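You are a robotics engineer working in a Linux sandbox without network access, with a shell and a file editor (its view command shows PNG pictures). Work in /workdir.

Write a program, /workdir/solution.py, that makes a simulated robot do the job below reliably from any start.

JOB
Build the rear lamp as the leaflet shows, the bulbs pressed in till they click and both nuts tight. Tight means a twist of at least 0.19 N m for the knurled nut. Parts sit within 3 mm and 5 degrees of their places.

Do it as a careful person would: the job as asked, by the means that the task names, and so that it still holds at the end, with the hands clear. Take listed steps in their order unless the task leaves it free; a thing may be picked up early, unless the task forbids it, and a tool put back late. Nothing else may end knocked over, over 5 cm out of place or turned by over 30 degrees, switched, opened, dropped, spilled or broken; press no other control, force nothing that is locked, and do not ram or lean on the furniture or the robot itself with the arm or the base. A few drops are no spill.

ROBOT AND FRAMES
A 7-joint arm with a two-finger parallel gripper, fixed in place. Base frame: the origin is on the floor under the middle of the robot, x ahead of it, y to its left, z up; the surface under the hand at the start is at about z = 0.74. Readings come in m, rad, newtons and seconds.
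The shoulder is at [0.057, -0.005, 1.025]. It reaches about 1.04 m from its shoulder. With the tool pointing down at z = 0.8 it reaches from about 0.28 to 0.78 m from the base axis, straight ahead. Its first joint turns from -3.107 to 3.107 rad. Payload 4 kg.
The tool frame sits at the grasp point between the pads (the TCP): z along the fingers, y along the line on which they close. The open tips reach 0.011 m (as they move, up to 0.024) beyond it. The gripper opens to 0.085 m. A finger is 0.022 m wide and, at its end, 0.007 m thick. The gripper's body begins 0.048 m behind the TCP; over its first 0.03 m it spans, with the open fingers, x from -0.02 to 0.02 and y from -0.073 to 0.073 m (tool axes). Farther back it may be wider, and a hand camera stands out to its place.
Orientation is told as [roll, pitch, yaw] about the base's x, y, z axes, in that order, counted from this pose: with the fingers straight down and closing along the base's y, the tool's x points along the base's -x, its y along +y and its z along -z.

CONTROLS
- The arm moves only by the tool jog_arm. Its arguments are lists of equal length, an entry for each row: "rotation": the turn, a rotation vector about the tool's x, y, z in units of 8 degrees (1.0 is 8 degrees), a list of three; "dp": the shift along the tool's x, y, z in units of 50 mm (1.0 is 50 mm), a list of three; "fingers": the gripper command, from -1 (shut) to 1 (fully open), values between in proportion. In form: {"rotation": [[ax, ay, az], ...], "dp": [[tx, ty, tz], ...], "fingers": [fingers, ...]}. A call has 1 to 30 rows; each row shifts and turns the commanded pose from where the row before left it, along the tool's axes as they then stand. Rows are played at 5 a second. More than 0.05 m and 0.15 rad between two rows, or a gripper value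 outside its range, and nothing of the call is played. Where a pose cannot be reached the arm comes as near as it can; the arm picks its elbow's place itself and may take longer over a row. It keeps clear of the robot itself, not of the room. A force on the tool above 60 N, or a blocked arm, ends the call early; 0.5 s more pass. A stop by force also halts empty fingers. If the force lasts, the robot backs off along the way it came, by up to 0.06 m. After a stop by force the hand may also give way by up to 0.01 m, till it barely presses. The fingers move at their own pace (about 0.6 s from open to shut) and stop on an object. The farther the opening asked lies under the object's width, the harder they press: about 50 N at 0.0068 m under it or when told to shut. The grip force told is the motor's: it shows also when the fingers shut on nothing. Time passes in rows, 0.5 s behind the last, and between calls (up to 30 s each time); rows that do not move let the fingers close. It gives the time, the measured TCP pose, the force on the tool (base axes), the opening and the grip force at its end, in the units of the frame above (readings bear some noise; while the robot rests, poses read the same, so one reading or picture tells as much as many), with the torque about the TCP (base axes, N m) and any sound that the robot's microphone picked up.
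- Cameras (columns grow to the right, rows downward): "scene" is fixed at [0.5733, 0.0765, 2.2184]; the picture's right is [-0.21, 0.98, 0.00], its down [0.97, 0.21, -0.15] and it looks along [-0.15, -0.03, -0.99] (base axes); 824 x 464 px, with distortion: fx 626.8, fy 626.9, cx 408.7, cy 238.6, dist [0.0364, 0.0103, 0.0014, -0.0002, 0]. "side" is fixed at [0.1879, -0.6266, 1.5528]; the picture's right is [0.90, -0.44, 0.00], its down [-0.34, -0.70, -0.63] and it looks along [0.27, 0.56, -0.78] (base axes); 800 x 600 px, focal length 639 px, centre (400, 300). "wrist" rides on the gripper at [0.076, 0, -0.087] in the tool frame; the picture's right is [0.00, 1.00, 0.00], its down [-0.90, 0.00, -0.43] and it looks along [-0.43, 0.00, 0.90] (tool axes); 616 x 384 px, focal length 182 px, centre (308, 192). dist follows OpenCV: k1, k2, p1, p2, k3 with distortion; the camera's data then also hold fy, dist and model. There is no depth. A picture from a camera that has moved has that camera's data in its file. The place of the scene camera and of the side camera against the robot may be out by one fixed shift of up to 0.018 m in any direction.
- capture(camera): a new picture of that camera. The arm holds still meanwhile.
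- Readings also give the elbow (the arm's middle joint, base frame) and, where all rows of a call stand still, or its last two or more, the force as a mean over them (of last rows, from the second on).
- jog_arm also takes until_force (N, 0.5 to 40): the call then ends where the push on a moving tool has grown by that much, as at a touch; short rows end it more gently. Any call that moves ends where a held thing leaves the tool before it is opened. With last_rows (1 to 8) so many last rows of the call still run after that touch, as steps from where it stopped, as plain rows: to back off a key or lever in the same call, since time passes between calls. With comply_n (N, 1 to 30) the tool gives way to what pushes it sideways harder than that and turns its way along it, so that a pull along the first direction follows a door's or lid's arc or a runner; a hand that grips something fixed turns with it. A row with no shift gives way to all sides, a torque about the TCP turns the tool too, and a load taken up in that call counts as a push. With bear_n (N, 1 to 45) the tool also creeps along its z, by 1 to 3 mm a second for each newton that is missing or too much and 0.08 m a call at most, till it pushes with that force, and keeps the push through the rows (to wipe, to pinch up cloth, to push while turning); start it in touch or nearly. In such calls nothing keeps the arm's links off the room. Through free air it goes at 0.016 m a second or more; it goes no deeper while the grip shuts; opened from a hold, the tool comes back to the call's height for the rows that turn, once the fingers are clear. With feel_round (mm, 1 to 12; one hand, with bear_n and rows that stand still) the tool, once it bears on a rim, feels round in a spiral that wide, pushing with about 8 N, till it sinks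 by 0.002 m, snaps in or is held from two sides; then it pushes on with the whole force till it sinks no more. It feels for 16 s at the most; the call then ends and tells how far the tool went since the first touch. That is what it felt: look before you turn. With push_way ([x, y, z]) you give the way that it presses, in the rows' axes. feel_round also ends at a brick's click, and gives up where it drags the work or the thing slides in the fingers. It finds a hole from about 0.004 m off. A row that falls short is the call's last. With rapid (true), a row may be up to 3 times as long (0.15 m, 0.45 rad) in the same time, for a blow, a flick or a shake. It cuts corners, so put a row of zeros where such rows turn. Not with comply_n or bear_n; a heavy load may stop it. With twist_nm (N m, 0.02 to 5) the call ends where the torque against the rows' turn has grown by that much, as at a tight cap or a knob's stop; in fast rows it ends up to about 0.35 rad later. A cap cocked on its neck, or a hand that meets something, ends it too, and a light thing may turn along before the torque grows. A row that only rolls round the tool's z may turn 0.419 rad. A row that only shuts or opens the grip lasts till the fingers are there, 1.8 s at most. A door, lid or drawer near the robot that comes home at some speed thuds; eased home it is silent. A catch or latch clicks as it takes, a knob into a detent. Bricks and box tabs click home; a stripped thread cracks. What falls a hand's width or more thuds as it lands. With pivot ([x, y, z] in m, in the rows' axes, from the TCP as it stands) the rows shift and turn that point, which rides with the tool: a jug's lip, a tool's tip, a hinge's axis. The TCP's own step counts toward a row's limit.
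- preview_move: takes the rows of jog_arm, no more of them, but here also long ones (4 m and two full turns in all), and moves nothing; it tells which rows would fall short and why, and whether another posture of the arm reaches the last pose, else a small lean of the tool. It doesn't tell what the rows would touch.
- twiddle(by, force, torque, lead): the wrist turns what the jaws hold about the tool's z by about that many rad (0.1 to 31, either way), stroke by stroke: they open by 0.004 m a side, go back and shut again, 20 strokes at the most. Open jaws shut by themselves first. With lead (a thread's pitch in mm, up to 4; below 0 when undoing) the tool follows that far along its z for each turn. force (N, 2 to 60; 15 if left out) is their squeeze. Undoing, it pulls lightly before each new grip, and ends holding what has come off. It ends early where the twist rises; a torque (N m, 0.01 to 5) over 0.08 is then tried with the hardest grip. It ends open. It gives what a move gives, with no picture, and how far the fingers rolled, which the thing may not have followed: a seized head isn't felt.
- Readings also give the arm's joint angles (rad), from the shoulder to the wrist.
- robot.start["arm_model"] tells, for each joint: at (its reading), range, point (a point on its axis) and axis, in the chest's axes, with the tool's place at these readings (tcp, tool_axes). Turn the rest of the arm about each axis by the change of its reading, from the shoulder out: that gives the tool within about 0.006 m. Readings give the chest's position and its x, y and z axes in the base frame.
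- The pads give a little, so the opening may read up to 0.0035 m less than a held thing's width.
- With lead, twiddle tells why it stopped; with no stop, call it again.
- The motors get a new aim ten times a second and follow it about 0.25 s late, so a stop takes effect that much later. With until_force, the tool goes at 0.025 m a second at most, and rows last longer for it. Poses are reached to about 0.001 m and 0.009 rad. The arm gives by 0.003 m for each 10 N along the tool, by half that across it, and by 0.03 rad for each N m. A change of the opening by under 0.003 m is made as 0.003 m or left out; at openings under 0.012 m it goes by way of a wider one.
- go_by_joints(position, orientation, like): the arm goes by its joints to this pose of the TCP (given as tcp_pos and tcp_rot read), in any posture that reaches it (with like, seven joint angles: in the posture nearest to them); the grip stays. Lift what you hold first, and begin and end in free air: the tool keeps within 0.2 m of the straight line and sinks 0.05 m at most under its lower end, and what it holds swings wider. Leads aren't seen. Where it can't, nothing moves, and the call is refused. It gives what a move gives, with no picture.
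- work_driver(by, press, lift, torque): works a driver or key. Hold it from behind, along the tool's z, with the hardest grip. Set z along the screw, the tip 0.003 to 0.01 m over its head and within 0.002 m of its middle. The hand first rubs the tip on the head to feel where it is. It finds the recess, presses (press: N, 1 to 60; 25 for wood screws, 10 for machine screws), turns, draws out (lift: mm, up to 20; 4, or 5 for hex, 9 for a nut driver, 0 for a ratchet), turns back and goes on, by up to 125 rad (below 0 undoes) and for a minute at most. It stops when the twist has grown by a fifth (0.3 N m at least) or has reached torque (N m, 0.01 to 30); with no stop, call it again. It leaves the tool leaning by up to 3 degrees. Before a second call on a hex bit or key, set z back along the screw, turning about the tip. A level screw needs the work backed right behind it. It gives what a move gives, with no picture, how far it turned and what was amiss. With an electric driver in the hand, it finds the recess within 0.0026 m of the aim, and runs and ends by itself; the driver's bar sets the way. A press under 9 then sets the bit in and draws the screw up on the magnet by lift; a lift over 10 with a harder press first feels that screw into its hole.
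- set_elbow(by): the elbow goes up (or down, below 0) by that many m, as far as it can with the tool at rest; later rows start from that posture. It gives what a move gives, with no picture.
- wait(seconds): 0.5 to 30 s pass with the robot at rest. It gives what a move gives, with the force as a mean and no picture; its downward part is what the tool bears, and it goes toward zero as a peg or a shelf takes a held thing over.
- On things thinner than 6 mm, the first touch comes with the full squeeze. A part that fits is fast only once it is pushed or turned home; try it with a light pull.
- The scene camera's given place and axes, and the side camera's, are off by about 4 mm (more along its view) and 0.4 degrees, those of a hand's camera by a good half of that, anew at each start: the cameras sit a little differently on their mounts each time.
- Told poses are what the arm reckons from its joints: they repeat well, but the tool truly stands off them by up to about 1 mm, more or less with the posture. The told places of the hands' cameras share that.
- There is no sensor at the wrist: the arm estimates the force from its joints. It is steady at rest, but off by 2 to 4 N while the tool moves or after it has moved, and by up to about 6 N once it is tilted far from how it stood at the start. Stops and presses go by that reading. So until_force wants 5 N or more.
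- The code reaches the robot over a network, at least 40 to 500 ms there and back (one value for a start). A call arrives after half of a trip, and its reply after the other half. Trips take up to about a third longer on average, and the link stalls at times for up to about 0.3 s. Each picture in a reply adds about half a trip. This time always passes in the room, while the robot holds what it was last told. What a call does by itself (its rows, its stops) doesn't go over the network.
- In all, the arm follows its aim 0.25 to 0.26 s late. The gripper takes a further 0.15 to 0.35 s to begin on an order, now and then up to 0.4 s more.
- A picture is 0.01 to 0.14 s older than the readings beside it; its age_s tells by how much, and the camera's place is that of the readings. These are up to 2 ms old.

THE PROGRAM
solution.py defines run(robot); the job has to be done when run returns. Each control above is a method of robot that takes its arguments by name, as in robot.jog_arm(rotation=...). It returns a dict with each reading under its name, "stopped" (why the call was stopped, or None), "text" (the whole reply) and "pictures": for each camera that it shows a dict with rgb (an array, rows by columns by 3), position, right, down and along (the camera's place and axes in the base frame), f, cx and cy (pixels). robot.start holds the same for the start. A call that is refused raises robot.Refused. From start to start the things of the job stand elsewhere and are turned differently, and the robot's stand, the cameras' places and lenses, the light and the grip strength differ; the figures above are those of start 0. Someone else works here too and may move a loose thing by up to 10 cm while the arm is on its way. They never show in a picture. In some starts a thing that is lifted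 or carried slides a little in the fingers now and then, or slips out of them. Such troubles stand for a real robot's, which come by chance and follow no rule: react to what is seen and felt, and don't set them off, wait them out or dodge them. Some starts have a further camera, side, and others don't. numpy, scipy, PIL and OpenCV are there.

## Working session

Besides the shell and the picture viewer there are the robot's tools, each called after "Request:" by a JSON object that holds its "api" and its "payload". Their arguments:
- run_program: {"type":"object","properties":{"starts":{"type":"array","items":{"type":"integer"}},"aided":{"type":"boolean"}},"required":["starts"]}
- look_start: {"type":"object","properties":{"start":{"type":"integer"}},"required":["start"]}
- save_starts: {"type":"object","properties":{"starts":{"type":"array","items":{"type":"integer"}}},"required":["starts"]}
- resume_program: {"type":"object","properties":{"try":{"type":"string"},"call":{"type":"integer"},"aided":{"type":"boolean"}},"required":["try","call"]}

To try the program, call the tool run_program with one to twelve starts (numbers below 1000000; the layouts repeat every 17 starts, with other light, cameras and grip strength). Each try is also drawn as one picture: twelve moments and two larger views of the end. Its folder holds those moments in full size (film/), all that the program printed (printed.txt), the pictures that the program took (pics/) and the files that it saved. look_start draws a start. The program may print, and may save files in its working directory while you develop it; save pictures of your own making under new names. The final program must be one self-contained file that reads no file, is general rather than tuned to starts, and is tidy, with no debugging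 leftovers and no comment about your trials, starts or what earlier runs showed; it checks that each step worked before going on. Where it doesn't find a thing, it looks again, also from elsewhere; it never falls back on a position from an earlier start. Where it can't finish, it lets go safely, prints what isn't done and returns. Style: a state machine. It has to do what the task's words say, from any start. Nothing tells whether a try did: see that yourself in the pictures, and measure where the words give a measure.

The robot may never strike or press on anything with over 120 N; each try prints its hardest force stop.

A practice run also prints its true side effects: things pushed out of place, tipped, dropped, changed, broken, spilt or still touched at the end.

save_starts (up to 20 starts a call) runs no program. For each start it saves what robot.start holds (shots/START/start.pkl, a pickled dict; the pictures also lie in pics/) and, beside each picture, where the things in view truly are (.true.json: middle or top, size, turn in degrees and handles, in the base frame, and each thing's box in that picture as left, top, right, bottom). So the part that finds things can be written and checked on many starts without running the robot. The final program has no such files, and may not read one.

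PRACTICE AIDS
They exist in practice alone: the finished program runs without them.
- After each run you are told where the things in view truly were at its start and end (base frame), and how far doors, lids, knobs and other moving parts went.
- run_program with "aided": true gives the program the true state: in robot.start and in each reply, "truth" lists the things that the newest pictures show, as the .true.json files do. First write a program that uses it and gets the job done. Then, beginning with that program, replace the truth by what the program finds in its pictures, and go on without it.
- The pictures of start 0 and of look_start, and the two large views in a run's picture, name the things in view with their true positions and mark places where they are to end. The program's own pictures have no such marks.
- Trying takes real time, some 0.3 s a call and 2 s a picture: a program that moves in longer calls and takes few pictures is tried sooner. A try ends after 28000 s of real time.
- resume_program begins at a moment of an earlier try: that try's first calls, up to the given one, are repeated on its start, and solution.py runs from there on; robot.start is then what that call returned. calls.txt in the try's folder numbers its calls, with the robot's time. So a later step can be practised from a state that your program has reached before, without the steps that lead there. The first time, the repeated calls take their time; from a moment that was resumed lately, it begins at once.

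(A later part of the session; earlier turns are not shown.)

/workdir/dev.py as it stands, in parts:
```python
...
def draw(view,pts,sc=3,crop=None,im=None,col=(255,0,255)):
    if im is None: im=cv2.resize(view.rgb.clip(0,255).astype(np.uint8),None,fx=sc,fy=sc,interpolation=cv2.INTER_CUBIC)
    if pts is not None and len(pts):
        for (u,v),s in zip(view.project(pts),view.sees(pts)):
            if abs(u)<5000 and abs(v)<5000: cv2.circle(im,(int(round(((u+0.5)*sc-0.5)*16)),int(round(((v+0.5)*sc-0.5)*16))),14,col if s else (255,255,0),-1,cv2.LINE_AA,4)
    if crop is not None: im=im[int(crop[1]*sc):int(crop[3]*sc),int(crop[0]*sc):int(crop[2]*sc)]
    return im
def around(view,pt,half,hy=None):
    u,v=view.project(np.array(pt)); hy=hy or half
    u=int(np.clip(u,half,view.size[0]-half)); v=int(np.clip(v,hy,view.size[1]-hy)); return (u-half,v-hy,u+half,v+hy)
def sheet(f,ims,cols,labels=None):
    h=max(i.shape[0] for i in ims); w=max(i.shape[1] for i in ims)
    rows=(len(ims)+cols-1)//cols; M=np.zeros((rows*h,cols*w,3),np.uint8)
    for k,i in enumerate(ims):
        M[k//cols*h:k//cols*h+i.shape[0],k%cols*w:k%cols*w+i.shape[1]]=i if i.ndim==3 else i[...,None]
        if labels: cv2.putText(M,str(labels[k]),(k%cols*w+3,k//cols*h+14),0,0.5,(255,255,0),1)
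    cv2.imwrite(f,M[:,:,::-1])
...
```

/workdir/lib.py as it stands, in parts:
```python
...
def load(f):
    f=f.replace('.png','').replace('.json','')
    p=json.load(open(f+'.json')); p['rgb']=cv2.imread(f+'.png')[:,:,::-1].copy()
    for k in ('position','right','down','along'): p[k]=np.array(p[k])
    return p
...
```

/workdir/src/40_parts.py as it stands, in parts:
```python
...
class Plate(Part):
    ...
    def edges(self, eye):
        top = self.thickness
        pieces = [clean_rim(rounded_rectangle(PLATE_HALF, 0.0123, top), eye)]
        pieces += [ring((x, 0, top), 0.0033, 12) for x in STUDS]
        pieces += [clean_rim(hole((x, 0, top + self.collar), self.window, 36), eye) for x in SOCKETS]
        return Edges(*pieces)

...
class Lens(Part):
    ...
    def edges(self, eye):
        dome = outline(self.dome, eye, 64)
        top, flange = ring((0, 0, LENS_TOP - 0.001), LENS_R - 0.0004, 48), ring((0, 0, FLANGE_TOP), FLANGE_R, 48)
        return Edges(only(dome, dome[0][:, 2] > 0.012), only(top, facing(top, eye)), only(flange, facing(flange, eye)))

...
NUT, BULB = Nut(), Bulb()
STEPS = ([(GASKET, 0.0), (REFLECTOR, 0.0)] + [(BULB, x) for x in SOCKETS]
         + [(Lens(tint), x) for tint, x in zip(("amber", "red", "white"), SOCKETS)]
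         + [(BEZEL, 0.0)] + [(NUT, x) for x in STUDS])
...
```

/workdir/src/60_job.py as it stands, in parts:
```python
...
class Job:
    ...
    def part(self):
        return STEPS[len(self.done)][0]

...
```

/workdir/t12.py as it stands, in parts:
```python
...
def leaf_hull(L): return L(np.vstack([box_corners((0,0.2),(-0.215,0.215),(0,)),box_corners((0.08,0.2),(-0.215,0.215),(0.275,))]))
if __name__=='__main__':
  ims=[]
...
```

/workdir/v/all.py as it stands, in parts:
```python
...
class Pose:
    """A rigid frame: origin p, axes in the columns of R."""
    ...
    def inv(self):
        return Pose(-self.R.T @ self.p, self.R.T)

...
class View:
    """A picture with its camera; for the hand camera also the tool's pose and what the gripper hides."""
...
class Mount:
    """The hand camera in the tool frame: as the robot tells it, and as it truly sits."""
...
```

Request:
{"api": "run_program", "payload": {"starts": [0], "aided": true}}

```text
start 0: the program ran to its end; ended at 1350 s after 573 calls; force stops 0; side effects: none; picture: runs/015_start0/film.png
truly, at the start (base frame, m): lamp gasket middle [0.5, 0.255, 0.756], turned -2.0 degrees; lamp reflector middle [0.499, 0.361, 0.762], turned 9.0 degrees; amber lens middle [0.347, -0.193, 0.756], turned 124.0 degrees; red lens middle [0.375, -0.397, 0.756], turned 115.0 degrees; white lens middle [0.578, -0.36, 0.756], turned -82.0 degrees; lamp bezel middle [0.503, 0.481, 0.757], turned 1.0 degrees; lamp bulb middle [0.613, 0.122, 0.749], turned -168.0 degrees; lamp bulb middle [0.313, -0.045, 0.749], turned 82.0 degrees; lamp bulb middle [0.412, -0.112, 0.749], turned 144.0 degrees; knurled nut middle [0.616, -0.14, 0.748], turned -62.0 degrees; knurled nut middle [0.594,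 -0.25, 0.748], turned -117.0 degrees
truly, at the end (base frame, m): lamp gasket middle [0.49, 0.05, 0.774], turned 90.0 degrees; lamp reflector middle [0.491, 0.05, 0.784], turned 90.0 degrees; amber lens middle [0.491, 0.112, 0.802], turned -90.0 degrees; red lens middle [0.491, 0.05, 0.802], turned -146.0 degrees; white lens middle [0.491, -0.012, 0.802], turned -167.0 degrees; lamp bezel middle [0.491, 0.049, 0.792], turned 90.0 degrees; knurled nut middle [0.49, -0.075, 0.803], turned -90.0 degrees; knurled nut middle [0.49, 0.175, 0.803], turned -94.0 degrees
 514 shot 111 t=998 p=[ 0.562 -0.129  0.863] q=[-0.2  0.7  0.1  1.5 -0.1  1.   0.1]
      fit [-1.  -0.1 -0.  -0.   0.  -0. ] share 0.88 n 53
      fit [ 0.2  0.2 -0.   0.  -0.  -0. ] share 0.78 n 47
[bring] step 10 call 527 shot 113 t=1020 p=[ 0.616 -0.141  0.8  ] q=[ 0.1  0.9  0.7  1.4 -0.6  1.1 -1.9]
      held 1 [-0.6 -0.1 -0.1  0.  -0.4  0. ] share 0.97 n 39
      held 6 [-0.7 -0.1 -0.1  0.3 -2.5  0. ] share 0.95 n 38
      fit [-0.   0.6  0.  -0.  -0.  -0.7] share 0.69 n 11
      held 1 [-0.  -0.1 -0.   0.  -0.5  0. ] share 0.95 n 38
      held 6 [ 0.3 -0.1 -0.5  1.8 -6.1  0. ] share 1.00 n 40
    lined up [-125.3729    0.1231   39.1867  -99.4574   15.2352   39.0775]
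[insert] step 10 call 535 shot 115 t=1032 p=[ 0.491 -0.076  0.84 ] q=[-0.   0.6  0.2  1.8 -0.2  0.8 -0.2]
      #537 jog_arm t=1037 z=0.8310 F=[0.2, -0.3, 0.0] w=0.0260/18 stop="stopped in row 5: the force on the tool changed by as much as was asked; the commanded pose now lies on the row's line, as far along as the tool got" heard=None 
[run_down] step 10 call 537 shot 115 t=1037 p=[ 0.491 -0.076  0.831] q=[-0.   0.6  0.2  1.8 -0.2  0.7 -0.2]
      #538 twiddle t=1100 z=0.8282 F=[0.0, 0.5, -0.1] w=0.0385/0 stop=None heard=None 15.882
      #539 twiddle t=1160 z=0.8277 F=[-0.4, 0.5, 1.8] w=0.0385/0 stop=None heard=None 12.566
      #540 twiddle t=1203 z=0.8265 F=[-0.2, 0.2, 0.7] w=0.0385/0 stop=None heard=None 6.545
[check] step 10 call 542 shot 115 t=1206 p=[ 0.49  -0.075  0.887] q=[ 0.   0.5  0.3  1.8 -0.2  0.9 -0.6]
      fit [-0.1  0.  -0.  -0.   0.  -0.2] share 0.33 n 14
      fit [ 0.1  0.7 -0.2 -5.3  3.2  0. ] share 0.95 n 57
nut: [ 0.1  0.7 -0.2]
    true [[-124.3, 0.5, 33.1, 0], [125.7, -0.1, 33.1, 0]]
[tighten] step 11 call 544 shot 116 t=1207 p=[ 0.49  -0.075  0.886] q=[ 0.   0.5  0.3  1.8 -0.2  0.9 -0.6]
      #548 twiddle t=1256 z=0.8239 F=[-0.2, 1.5, -0.4] w=0.0381/0 stop='the twist at the wrist rose to the torque asked for' heard=None 4.224
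      #554 twiddle t=1296 z=0.8237 F=[0.9, 0.5, 0.4] w=0.0381/0 stop='the twist at the wrist rose to the torque asked for' heard=None 3.875
      #560 twiddle t=1318 z=0.8239 F=[0.6, -0.5, 0.3] w=0.0385/0 stop='the twist at the wrist rose to the torque asked for' heard=None 0.017
      #569 twiddle t=1344 z=0.8241 F=[1.0, 0.8, 1.0] w=0.0392/0 stop='the twist at the wrist rose to the torque asked for' heard=None 0.017
[finish] step 11 call 571 shot 116 t=1347 p=[0.49  0.175 0.884] q=[ 0.4  0.5  0.   1.7 -0.   0.9 -0.2]
the lamp is built
```

```bash
cd /workdir; cut -c1-230 runs/015_start0/printed.txt | sed "s/stopped in row \([0-9]*\): the force on the tool changed.*got\"/touch r\1/" | head -190
```

```text
[survey] step 0 call 0 shot 0 t=0 p=[0.452 0.084 1.109] q=[-0.6  0.4 -1.2  1.4  0.4  1.6  2.5]
    lamp [0.4839 0.0401 0.772 ] 1.5708 leaflet [ 0.7189 -0.0599  0.74  ] 0.21 mount [0. 0. 0.] [0. 0. 0.] {'scene': array([0., 0., 0.]), 'side': array([0., 0., 0.])}
[calibrate] step 0 call 13 shot 6 t=21 p=[0.128 0.394 1.12 ] q=[ 1.4 -0.1  0.   1.9 -0.   0.9  0. ]
      cal [-0.4 -2.1 -4.9 -1.   0.9 -5.6  1.2  1.7 -1.1  2.3] share 0.95 n 791
    lamp [0.4902 0.0493 0.7709] 1.5731 leaflet [ 0.7302 -0.0501  0.74  ] 0.21 mount [-0.4352 -2.0605 -4.9334] [-0.9572  0.8849 -5.5635] {'scene': array([0.008, 0.012, 0.   ]), 'side': array([0.012, 0.012, 0.   ])}
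[find] step 0 call 25 shot 10 t=62 p=[ 0.493 -0.01   0.858] q=[ 0.2  0.5  0.3  1.8 -0.2  0.8  1.8]
    found gasket [0.5001 0.255  0.756 ] tilt 0.00 [([0.5, 0.255, 0.756], 0)]
[plan] step 0 call 30 shot 13 t=75 p=[0.454 0.229 0.865] q=[ 0.9  0.6  0.6  1.8 -0.4  0.9  0.4]
    grasp 28 cost 0.80 risk 1.33 ease 1.00 pitch 0.20 w 0.058 rest None cpu 0.2
[take] step 0 call 30 shot 13 t=75 p=[0.454 0.229 0.865] q=[ 0.9  0.6  0.6  1.8 -0.4  0.9  0.4]
      fit [ 0.1 -0.4  0.2  0.5  0.   0.7] share 0.93 n 104
      fit [ 0.1 -0.1 -0.1 -0.1  1.1 -0.9] share 0.90 n 81
[bring] step 0 call 43 shot 15 t=94 p=[0.563 0.253 0.804] q=[ 0.7  1.   0.6  1.1 -0.6  1.3 -0.1]
      held 1 [ 0.   0.6  0.1  0.2 -0.4  4.1] share 0.94 n 68
      held 6 [-0.   0.5  0.2 -4.6 -1.4  8.4] share 0.94 n 67
      fit [ 0.5 -0.1  0.   0.  -0.  -0.5] share 0.98 n 79
      held 1 [-0.5 -0.   0.2  0.1  1.2  1.2] share 0.89 n 63
      held 6 [-0.7 -0.1  0.6 -1.9  3.3  3.8] share 0.82 n 59
    lined up [  0.3545   0.235   39.5448 125.3544   0.0929  39.5138]
[insert] step 0 call 54 shot 17 t=110 p=[0.49  0.112 0.83 ] q=[ 0.6  0.7  0.4  1.8 -0.   0.8  1.3]
      #56 jog_arm t=117 z=0.7935 F=[0.3, 0.2, 0.9] w=0.0581/49 stop="touch r11 heard=None
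[check] step 0 call 58 shot 17 t=120 p=[0.49  0.113 0.854] q=[ 0.6  0.6  0.3  1.7 -0.   0.9  1.3]
      fit [ 0.5 -0.1 -0.  -0.   0.  -0.1] share 0.98 n 193
      fit [ 0.   0.1  0.3  3.1 -9.  -0.1] share 0.85 n 127
gasket: [0.  0.1 0.3]
    true [[0.7, 0.2, 3.1, 0]]
[find] step 1 call 60 shot 18 t=121 p=[0.49  0.113 0.853] q=[ 0.6  0.6  0.3  1.7 -0.   0.9  1.3]
    found reflector [0.4991 0.3604 0.7622] tilt 0.00 [([0.499, 0.361, 0.762], 0)]
[plan] step 1 call 66 shot 21 t=132 p=[0.459 0.33  0.863] q=[ 1.   0.7  0.5  1.5 -0.4  1.   0.3]
    grasp 0 cost 0.00 risk 0.00 ease 1.00 pitch 0.00 w 0.058 rest None cpu 0.5
[take] step 1 call 66 shot 21 t=132 p=[0.459 0.33  0.863] q=[ 1.   0.7  0.5  1.5 -0.4  1.   0.3]
      fit [ 0.  -0.2 -0.1 -1.6 -0.   0. ] share 0.96 n 108
      fit [ 0.2  0.  -0.1 -1.5  0.2  0.6] share 0.85 n 85
[bring] step 1 call 79 shot 23 t=152 p=[0.53  0.366 0.802] q=[ 0.9  1.   0.6  1.3 -0.5  1.1 -0.2]
      held 1 [ 0.8 -0.1  0.1  0.6  1.9 -1.1] share 0.84 n 72
      held 6 [ 0.7 -0.1  0.3  9.2  4.4 -1.3] share 0.82 n 71
      fit [ 0.4 -0.3  0.2 -0.  -0.  -0. ] share 0.83 n 121
      held 1 [ 0.   0.  -0.   0.4  0.6 -0. ] share 0.94 n 81
      held 6 [-0.  -0.  -0.   6.4  0.6  0.7] share 0.91 n 79
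    lined up [  0.3566  -0.1881  39.0728 125.3561  -0.4846  38.8942]
[insert] step 1 call 90 shot 25 t=167 p=[0.49  0.081 0.828] q=[ 0.3  0.6  0.2  1.8 -0.2  0.7  1.6]
      #92 jog_arm t=173 z=0.7945 F=[0.0, -0.5, 1.4] w=0.0581/50 stop="touch r10 heard=Non
[check] step 1 call 94 shot 25 t=176 p=[0.489 0.081 0.855] q=[ 0.3  0.5  0.2  1.8 -0.2  0.8  1.5]
      fit [ 0.2 -0.1  0.1  0.   0.  -0.7] share 0.55 n 138
      fit [-0.7 -0.2  0.5 -3.9 -4.5 -1.1] share 0.92 n 133
reflector: [-0.7 -0.2  0.5]
    true [[-0.3, 0.2, 13.1, 0]]
[find] step 2 call 96 shot 26 t=177 p=[0.489 0.08  0.855] q=[ 0.3  0.5  0.2  1.8 -0.2  0.8  1.5]
    found bulb [ 0.3137 -0.0463  0.7485] tilt 1.49 [([0.613, 0.122, 0.749], 85), ([0.313, -0.045, 0.749], 85), ([0.412, -0.112, 0.749], 85)]
[plan] step 2 call 102 shot 29 t=186 p=[ 0.322 -0.044  0.912] q=[ 0.4  0.4  0.8  2.  -0.2  1.1  0.3]
    grasp 10 cost 0.40 risk 0.00 ease 0.72 pitch 0.40 w 0.018 rest [ 0.4125 -0.2362  0.7469] cpu 1.1
[take] step 2 call 104 shot 31 t=186 p=[ 0.322 -0.044  0.912] q=[ 0.4  0.4  0.8  2.  -0.2  1.1  0.3]
      fit [ 0.   0.8 -0.1 56.8  3.1  0. ] share 0.85 n 58
      fit [-0.1  0.5 -0.6 38.9  0.5 -0. ] share 0.73 n 48
[lay_down] step 2 call 116 shot 33 t=206 p=[ 0.316 -0.045  0.798] q=[ 0.4  0.7  0.6  2.1 -0.2  0.8  0.6]
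      #118 jog_arm t=212 z=0.7692 F=[-0.1, 1.8, 0.6] w=0.0180/19 stop="touch r10 heard=No
[find] step 2 call 120 shot 33 t=215 p=[ 0.402 -0.249  0.83 ] q=[-0.   0.7  0.5  1.8  0.1  0.8  1.3]
    found bulb [ 0.4002 -0.2521  0.7485] tilt 1.48 [([0.613, 0.122, 0.749], 85), ([0.4, -0.252, 0.749], 85), ([0.412, -0.112, 0.749], 85)]
[plan] step 2 call 124 shot 34 t=222 p=[ 0.366 -0.205  0.863] q=[-0.   0.5  0.8  2.1 -0.5  0.8  0.5]
    grasp 0 cost 0.00 risk 0.00 ease 0.64 pitch 0.79 w 0.018 rest None cpu 0.1
[take] step 2 call 124 shot 34 t=222 p=[ 0.366 -0.205  0.863] q=[-0.   0.5  0.8  2.1 -0.5  0.8  0.5]
      fit [  0.   -0.1   0.7 -11.7   0.    0. ] share 0.90 n 63
      fit [-0.   0.4  0.2 21.6 -1.5 -0. ] share 0.91 n 63
[bring] step 2 call 137 shot 36 t=244 p=[ 0.387 -0.269  0.798] q=[-1.1  0.9  0.   1.7 -0.8  1.1  2.6]
      held 1 [ 1.8 -0.3  0.3  0.4  0.8 -0.2] share 0.89 n 40
      held 6 [ 1.7 -0.2  1.2  5.4 -6.3 -4.3] share 0.98 n 44
      fit [-0.8 -0.5  0.1  0.  -0.   1.2] share 0.76 n 167
      held 1 [ 0.3  0.   0.1  0.1  0.4 -0.1] share 0.91 n 42
      held 6 [ 1.6  0.2 -1.6 -1.2 32.2  1.1] share 0.82 n 37
    lined up [61.106  -0.3352 16.5689 83.8206 19.2619 16.5453]
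[insert] step 2 call 144 shot 38 t=257 p=[0.5   0.098 0.83 ] q=[ 0.1  1.   0.4  1.4 -0.7  1.6 -0.3]
[press] step 2 call 148 shot 38 t=264 p=[0.5   0.098 0.879] q=[ 0.2  0.9  0.5  1.4 -0.7  1.6 -0.4]
      #150 jog_arm t=273 z=0.8356 F=[0.2, 0.3, 1.7] w=0.0000/40 stop="touch r13 heard=Non
      #155 jog_arm t=280 z=0.8344 F=[-2.2, 0.3, 19.0] w=0.0000/40 stop=None heard='snap' 
[check] step 2 call 157 shot 38 t=283 p=[0.489 0.112 0.872] q=[ 0.5  0.5  0.4  1.8 -0.3  0.9  0.3]
      fit [-0.2 -0.   0.1  0.   0.  -0. ] share 0.79 n 220
      fit [ 0.2  0.3  1.3 -2.8  1.2 -0. ] share 0.76 n 52
bulb: [0.2 0.3 1.3]
    true [[72.4, -123.0, -21.9, 85], [62.7, 0.0, 20.1, 0], [-161.1, 78.6, -21.9, 85]]
[find] step 3 call 159 shot 39 t=284 p=[0.489 0.112 0.872] q=[ 0.5  0.5  0.4  1.8 -0.3  0.9  0.3]
    found bulb [0.613  0.1217 0.7487] tilt 1.49 [([0.613, 0.122, 0.749], 85), ([0.49, 0.112, 0.791], 0), ([0.412, -0.112, 0.749], 85)]
[plan] step 3 call 165 shot 42 t=291 p=[0.553 0.112 0.863] q=[ 0.5  0.7  0.4  1.6 -0.3  1.   0.2]
    grasp 2 cost 0.00 risk 0.00 ease 1.00 pitch 0.00 w 0.018 rest [0.6477 0.2167 0.7471] cpu 0.4
[take] step 3 call 167 shot 44 t=291 p=[0.553 0.112 0.863] q=[ 0.5  0.7  0.4  1.6 -0.3  1.   0.2]
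      fit [ 0.1 -0.2 -0.4  8.3 -0.  -0. ] share 0.90 n 63
      fit [ -0.1  -0.4   0.  -18.8  -3.5   0. ] share 0.93 n 63
[lay_down] step 3 call 178 shot 46 t=311 p=[0.615 0.118 0.797] q=[ 0.1  0.9 -0.1  1.4  0.1  0.9  1.9]
      #180 jog_arm t=317 z=0.7668 F=[0.5, 0.1, 1.4] w=0.0180/18 stop="touch r10 heard=Non
[find] step 3 call 182 shot 46 t=320 p=[0.638 0.196 0.826] q=[ 0.4  0.9  0.1  1.2 -0.1  1.1  0.9]
    found bulb [0.6436 0.1984 0.7485] tilt 1.48 [([0.641, 0.2, 0.749], 85), ([0.49, 0.112, 0.791], 0), ([0.412, -0.112, 0.749], 85)]
[plan] step 3 call 186 shot 47 t=326 p=[0.594 0.198 0.863] q=[ 0.5  0.8  0.3  1.3 -0.3  1.1  0.2]
    grasp 1 cost 0.30 risk 0.00 ease 1.00 pitch 0.79 w 0.018 rest None cpu 0.1
[take] step 3 call 186 shot 47 t=326 p=[0.594 0.198 0.863] q=[ 0.5  0.8  0.3  1.3 -0.3  1.1  0.2]
      fit [ 0.   0.6  0.9 14.3  1.6 -0. ] share 0.62 n 43
      fit [  0.   -0.5  -0.5 -65.   -0.4   0. ] share 0.59 n 37
[bring] step 3 call 199 shot 49 t=347 p=[0.641 0.177 0.798] q=[-0.3  1.  -0.5  1.5 -0.6  0.7  2. ]
      held 1 [ 0.4 -0.3  0.   0.5  0.1 -0.2] share 0.61 n 25
      held 6 [  3.7  -0.4   2.7   5.8 -13.7  -4.6] share 1.00 n 48
      held 1 [-0.   0.   0.1  0.1 -0.5 -0.1] share 1.00 n 48
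      fit [-1.1 -0.5  0.1  0.  -0.   0.6] share 0.77 n 173
      held 1 [ 0.3  0.1  0.  -0.1  0.9  0. ] share 0.86 n 42
      held 6 [ 0.3  0.2 -0.3 -0.2 23.7  0.2] share 0.80 n 40
    lined up [-1.2128 -0.4343 16.7811 21.5052 19.1588 16.7225]
[insert] step 3 call 209 shot 51 t=364 p=[0.501 0.036 0.833] q=[-0.   0.9  0.3  1.3 -0.6  1.5 -0.4]
[press] step 3 call 213 shot 51 t=371 p=[0.5   0.036 0.882] q=[-0.   0.9  0.3  1.3 -0.6  1.6 -0.4]
      #215 jog_arm t=380 z=0.8355 F=[0.2, 1.4, 1.5] w=0.0000/40 stop="touch r13 heard=Non
      #222 jog_arm t=390 z=0.8341 F=[-3.6, -0.8, 26.8] w=0.0000/40 stop=None heard='snap' 
[check] step 3 call 224 shot 51 t=393 p=[0.489 0.05  0.872] q=[ 0.3  0.5  0.2  1.8 -0.2  0.8  0.1]
      fit [-0.5  0.3  0.1  0.   0.   0.1] share 0.70 n 168
      fit [-0.   0.3  1.3 -2.4 -2.9 -0. ] share 0.63 n 42
bulb: [-0.   0.3  1.3]
    true [[0.7, 0.2, 20.1, 0], [62.7, 0.0, 20.1, 0], [-161.1, 78.6, -21.9, 85]]
[find] step 4 call 226 shot 52 t=394 p=[0.489 0.05  0.872] q=[ 0.3  0.5  0.2  1.8 -0.2  0.8  0.1]
    found bulb [ 0.4136 -0.1134  0.7484] tilt 1.49 [([0.49, 0.05, 0.791], 0), ([0.49, 0.112, 0.791], 0), ([0.412, -0.112, 0.749], 85)]
[plan] step 4 call 232 shot 55 t=401 p=[ 0.393 -0.096  0.874] q=[-0.   0.5  0.4  1.8 -0.2  1.1  0.2]
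    grasp 0 cost 0.00 risk 0.00 ease 0.33 pitch 0.79 w 0.018 rest None cpu 0.1
[take] step 4 call 232 shot 55 t=401 p=[ 0.393 -0.096  0.874] q=[-0.   0.5  0.4  1.8 -0.2  1.1  0.2]
      fit [  0.    0.2   0.4 -60.1   0.3  -0. ] share 0.67 n 47
      fit [ 0.1 -0.4  0.2 77.7  0.3  0. ] share 0.64 n 44
[bring] step 4 call 245 shot 57 t=423 p=[ 0.406 -0.133  0.798] q=[-1.1  0.9 -0.3  1.9 -0.5  0.9  2.5]
      held 1 [ 0.1 -0.3  0.   0.4  0.2 -0.2] share 0.37 n 16
      held 6 [ 1.3 -2.1  0.3 11.   1.4 -8.3] share 0.76 n 37
      held 1 [ 0.  -0.   0.   0.3  0.1 -0.2] share 0.78 n 38
      fit [ 0.1 -0.1  0.1  0.   0.   0.6] share 0.82 n 120
      held 1 [ 0.2  0.2  0.  -0.2  0.1  0.1] share 0.59 n 29
      held 6 [ 2.7  0.4  0.3  0.8  1.1 -0.7] share 0.47 n 24
    lined up [-62.528    0.1512  17.5735 -85.2564  19.7318  17.7155]
[insert] step 4 call 256 shot 59 t=440 p=[ 0.502 -0.001  0.831] q=[0.4 1.  0.2 1.3 0.3 1.5 0.6]
[press] step 4 call 260 shot 59 t=447 p=[ 0.502 -0.001  0.878] q=[0.4 0.9 0.2 1.3 0.3 1.5 0.6]
      #262 jog_arm t=455 z=0.8358 F=[-0.2, -0.1, 1.5] w=0.0000/40 stop="touch r13 heard=N
      #270 jog_arm t=467 z=0.8344 F=[-8.0, -2.3, 32.4] w=0.0000/40 stop=None heard='snap' 
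[check] step 4 call 272 shot 59 t=470 p=[ 0.49  -0.012  0.872] q=[ 0.2  0.5  0.3  1.8 -0.2  0.8  0.1]
      fit [-0.6  0.2  0.1  0.  -0.  -1.8] share 0.79 n 154
      fit [ 0.3 -0.1 -1.2  6.2  0.6  0. ] share 0.62 n 42
bulb: [ 0.3 -0.1 -1.2]
    true [[0.7, 0.2, 20.1, 0], [62.7, 0.0, 20.1, 0], [-61.3, 0.3, 20.1, 0]]
[find] step 5 call 274 shot 60 t=471 p=[ 0.49  -0.012  0.872] q=[ 0.2  0.5  0.3  1.8 -0.2  0.8  0.1]
    found amber lens [ 0.3474 -0.1939  0.7538] tilt 0.00 [([0.347, -0.193, 0.756], 0)]
[plan] step 5 call 280 shot 63 t=479 p=[ 0.331 -0.181  0.874] q=[-0.3  0.5  0.4  1.9 -0.2  1.1  0.2]
    grasp 30 cost 0.40 risk 0.00 ease 1.00 pitch 0.20 w 0.046 rest None cpu 0.3
[take] step 5 call 280 shot 63 t=479 p=[ 0.331 -0.181  0.874] q=[-0.3  0.5  0.4  1.9 -0.2  1.1  0.2]
      fit [-0.5 -0.6  0.1  0.2  0.2 -0. ] share 0.86 n 66
      fit [ 0.3 -0.1 -0.   0.1  0.1 -0. ] share 0.79 n 61
[bring] step 5 call 293 shot 65 t=497 p=[ 0.349 -0.198  0.804] q=[-0.3  0.6  0.5  2.  -0.5  0.8  0.1]
      held 1 [-0.2 -0.1  0.1  0.1  2.3  0. ] share 0.63 n 32
      held 6 [ -3.6  -0.3   3.5   1.3 -19.9  -0.3] share 0.82 n 42
      held 1 [-0.1 -0.   0.2  0.1  0.9  0. ] share 0.90 n 46
      fit [ 0.  -0.3  0.  -0.  -0.  -0.6] share 0.76 n 48
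      held 1 [-0.1 -0.   0.1  0.  -0.7 -0. ] share 0.86 n 44
      held 6 [-0.2 -0.   0.3 -0.4 -3.9  0. ] share 0.86 n 44
    lined up [62.6292 -0.5627 24.9735 77.715  25.3682 24.8916]
[insert] step 5 call 304 shot 67 t=515 p=[0.49  0.119 0.833] q=[ 0.3  0.6 -0.1  1.8  0.3  0.8  1. ]
      #305 jog_arm t=518 z=0.8257 F=[1.4, 0.4, 1.1] w=0.0460/19 stop="touch r11 heard=Non
[bring] step 5 call 306 shot 67 t=519 p=[0.49  0.119 0.833] q=[ 0.3  0.6 -0.1  1.8  0.3  0.8  1. ]
      held 1 [-0.1  0.  -0.1  0.  -2.  -0. ] share 0.73 n 37
      held 6 [  0.2   0.1   0.3   1.7 -38.8  -0.5] share 0.88 n 45
      fit [ 0.1 -0.3  0.   0.  -0.  -0.5] share 0.77 n 47
      held 1 [-0.  -0.  -0.1  0.  -1.3 -0. ] share 0.76 n 39
      held 6 [ 3.2 -0.1 -3.1  0.7 -7.4 -0.7] share 0.82 n 41
    lined up [61.8057 -0.3546 24.0204 76.8914 25.5762 23.8914]
[insert] step 5 call 317 shot 69 t=533 p=[0.49  0.119 0.832] q=[ 0.3  0.6 -0.1  1.8  0.3  0.8  1. ]
      #319 jog_arm t=538 z=0.8217 F=[1.2, 0.5, 1.0] w=0.0460/19 stop="touch r4 heard=None
[check] step 5 call 321 shot 69 t=540 p=[0.491 0.119 0.882] q=[ 0.3  0.5 -0.1  1.7  0.3  1.   1. ]
      fit [ 0.1 -0.3  0.1 -0.   0.  -1.5] share 0.91 n 115
      fit [ 0.3  0.8  1.3 -0.7  4.9 -0.1] share 0.87 n 67
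amber lens: [0.3 0.8 1.3]
    true [[61.7, 0.0, 31.1, 0]]
[find] step 6 call 323 shot 70 t=542 p=[0.49  0.12  0.881] q=[ 0.3  0.6 -0.1  1.7  0.3  1.   1. ]
    found red lens [ 0.3759 -0.3988  0.7535] tilt 0.00 [([0.375, -0.397, 0.756], 0)]
[plan] step 6 call 330 shot 73 t=553 p=[ 0.343 -0.355  0.863] q=[-0.6  0.6  0.5  1.8 -0.3  0.9  0.3]
    grasp 0 cost 0.00 risk 0.00 ease 1.00 pitch 0.00 w 0.046 rest None cpu 0.3
[take] step 6 call 330 shot 73 t=553 p=[ 0.343 -0.355  0.863] q=[-0.6  0.6  0.5  1.8 -0.3  0.9  0.3]
      fit [-1.3  0.4 -0.1 -0.  -0.1  0. ] share 0.76 n 58
      fit [ 0.   0.1 -0.1  0.   0.2 -0. ] share 0.84 n 65
[bring] step 6 call 343 shot 75 t=574 p=[ 0.374 -0.398  0.803] q=[-0.4  0.9  1.   1.6 -0.9  1.1 -1.6]
      held 1 [-0.5 -0.2 -0.2  0.3 -1.5 -0. ] share 0.62 n 30
      held 6 [ -1.6   0.3   0.3  -0.4 -32.5  -0.3] share 0.86 n 43
      held 1 [-0.  -0.   0.  -0.  -0.7 -0. ] share 0.88 n 44
      fit [-0.6  0.4  0.1  0.   0.  -0.3] share 0.80 n 61
      held 1 [-0.2 -0.1  0.   0.2 -3.6  0. ] share 0.88 n 44
      held 6 [ 2.  -0.3 -1.9 -3.3 24.7 -0.1] share 0.77 n 37
    lined up [-0.7593  0.9925 23.5034 29.2404  0.8758 23.4338]
[insert] step 6 call 355 shot 77 t=592 p=[0.489 0.048 0.828] q=[ 0.6  0.7  0.7  1.9 -0.5  0.8 -1.2]
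      #357 jog_arm t=596 z=0.8192 F=[0.3, 0.9, 1.9] w=0.0460/18 stop="touch r4 heard=None
[check] step 6 call 359 shot 77 t=599 p=[0.49  0.048 0.88 ] q=[ 0.6  0.6  0.8  1.8 -0.4  0.9 -1.3]
      fit [-1.3  1.   0.1 -0.   0.  -1.3] share 0.68 n 77
      fit [  0.2  -0.2  -0.8   5.1 -17.7   0.1] share 0.92 n 70
red lens: [ 0.2 -0.2 -0.8]
    true [[-1.3, 0.2, 31.1, 0]]
[find] step 7 call 361 shot 78 t=600 p=[0.489 0.048 0.879] q=[ 0.6  0.6  0.8  1.8 -0.4  0.9 -1.3]
```

View /workdir/runs/015_start0/film.png

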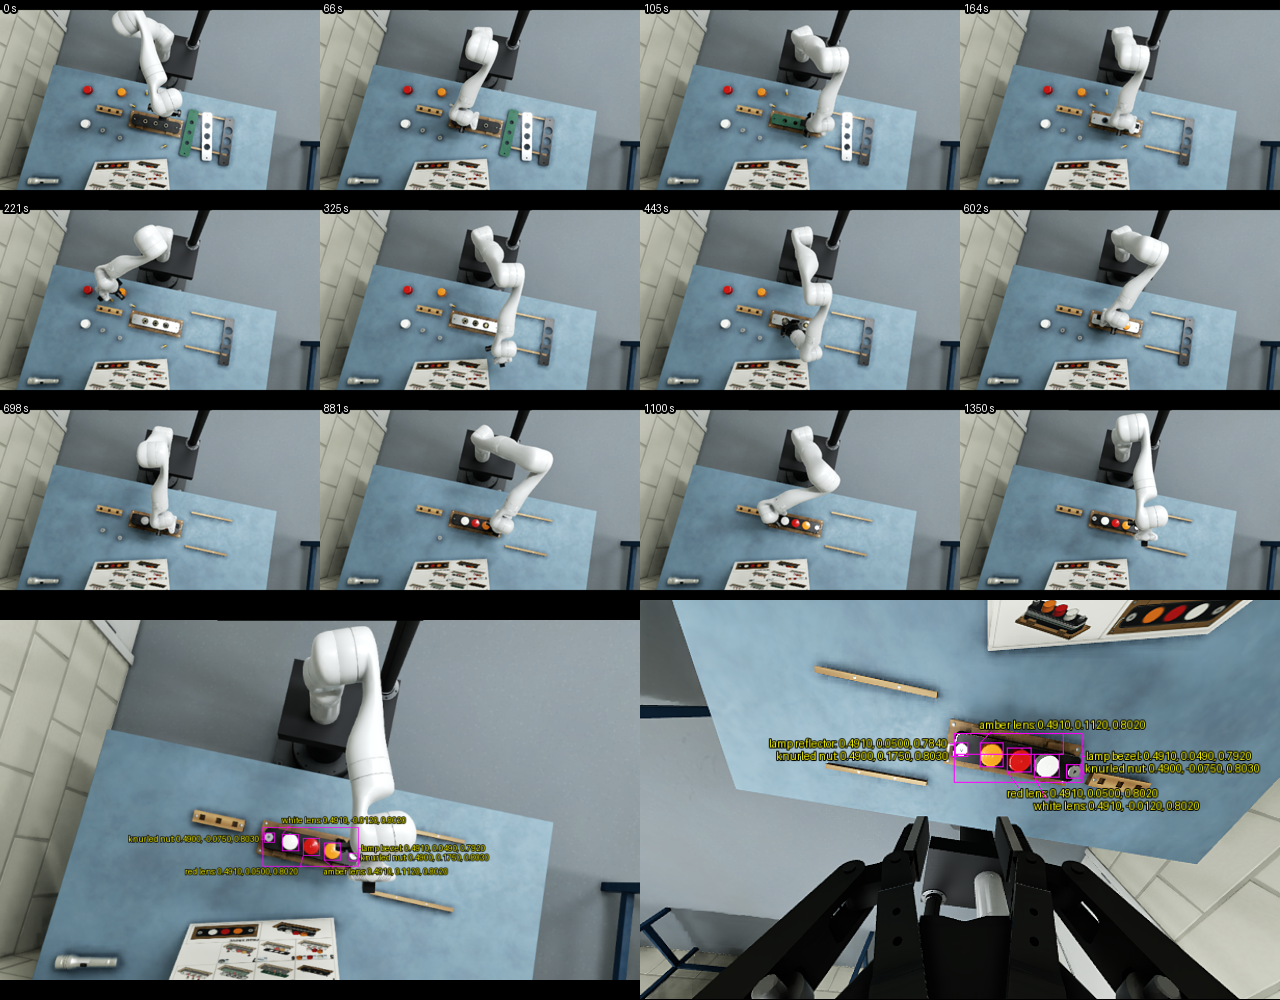

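```bash
cd /workdir; cat > shots.py <<'EOF'
import sys
from dev import *
def shots(run):
    out=[]
    for s in pickle.load(open(glob.glob(f'/workdir/runs/{int(run):03d}_*/shots.pkl')[0],'rb')):
        m=Mount()
        if isinstance(s,tuple):
            m.true=Pose(s[3],s[4]); v=View(s[1],s[2],m); v.tag=s[0]
        else:
            m.true=Pose(*s['mount']); p=dict(s['pic']); p['rgb']=cv2.imdecode(p['rgb'],1); s['pic']=p
            v=View(p,s['width'],m) if s['cam']=='wrist' else View(p); v.tag=s['tag']; v.s=s
            for k in('lamp','leaflet','held','pose'): setattr(v,k,s[k] and Pose(*s[k]))
            v.step=s['step']; v.truth=s['truth']; v.part=STEPS[min(v.step,10)][0]
        out.append(v)
    return out
def model(v,part,P): return P(part.edges(P.inv()(v.camera.p)).points)
if __name__=='__main__':
    V=shots(sys.argv[1])
    if len(sys.argv)>2:
        idx=eval(sys.argv[2]); crop=eval(sys.argv[3]); sc=float(sys.argv[4]); cols=int(sys.argv[5])
        sheet('v/a.png',[draw(V[i],None,sc,crop) for i in idx],cols,[f'{i} {V[i].tag}' for i in idx])
    else: print([(i,v.tag) for i,v in enumerate(V)])
EOF
cat > t14.py <<'EOF'
from shots import *
V=shots(15); ims=[];lab=[]
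for i in (46,47,48,49,50,54,55,56,57,58):
    v=V[i]; n=V[i+1]
    P=v.tool@n.held if 'bring' in v.tag else n.pose
    c=around(v,P((0,0,0.019)),36,42)
    ims.append(draw(v,None,5,c)); ims.append(draw(v,model(v,BULB,P),5,c)); lab+=[f'{i} {v.tag}']*2
sheet('v/a.png',ims[::2][:5]+ims[1::2][:5]+ims[::2][5:]+ims[1::2][5:],5,lab[::2][:5]*2+lab[::2][5:]*2)
EOF
python3 t14.py
```

```text
(no output)
```

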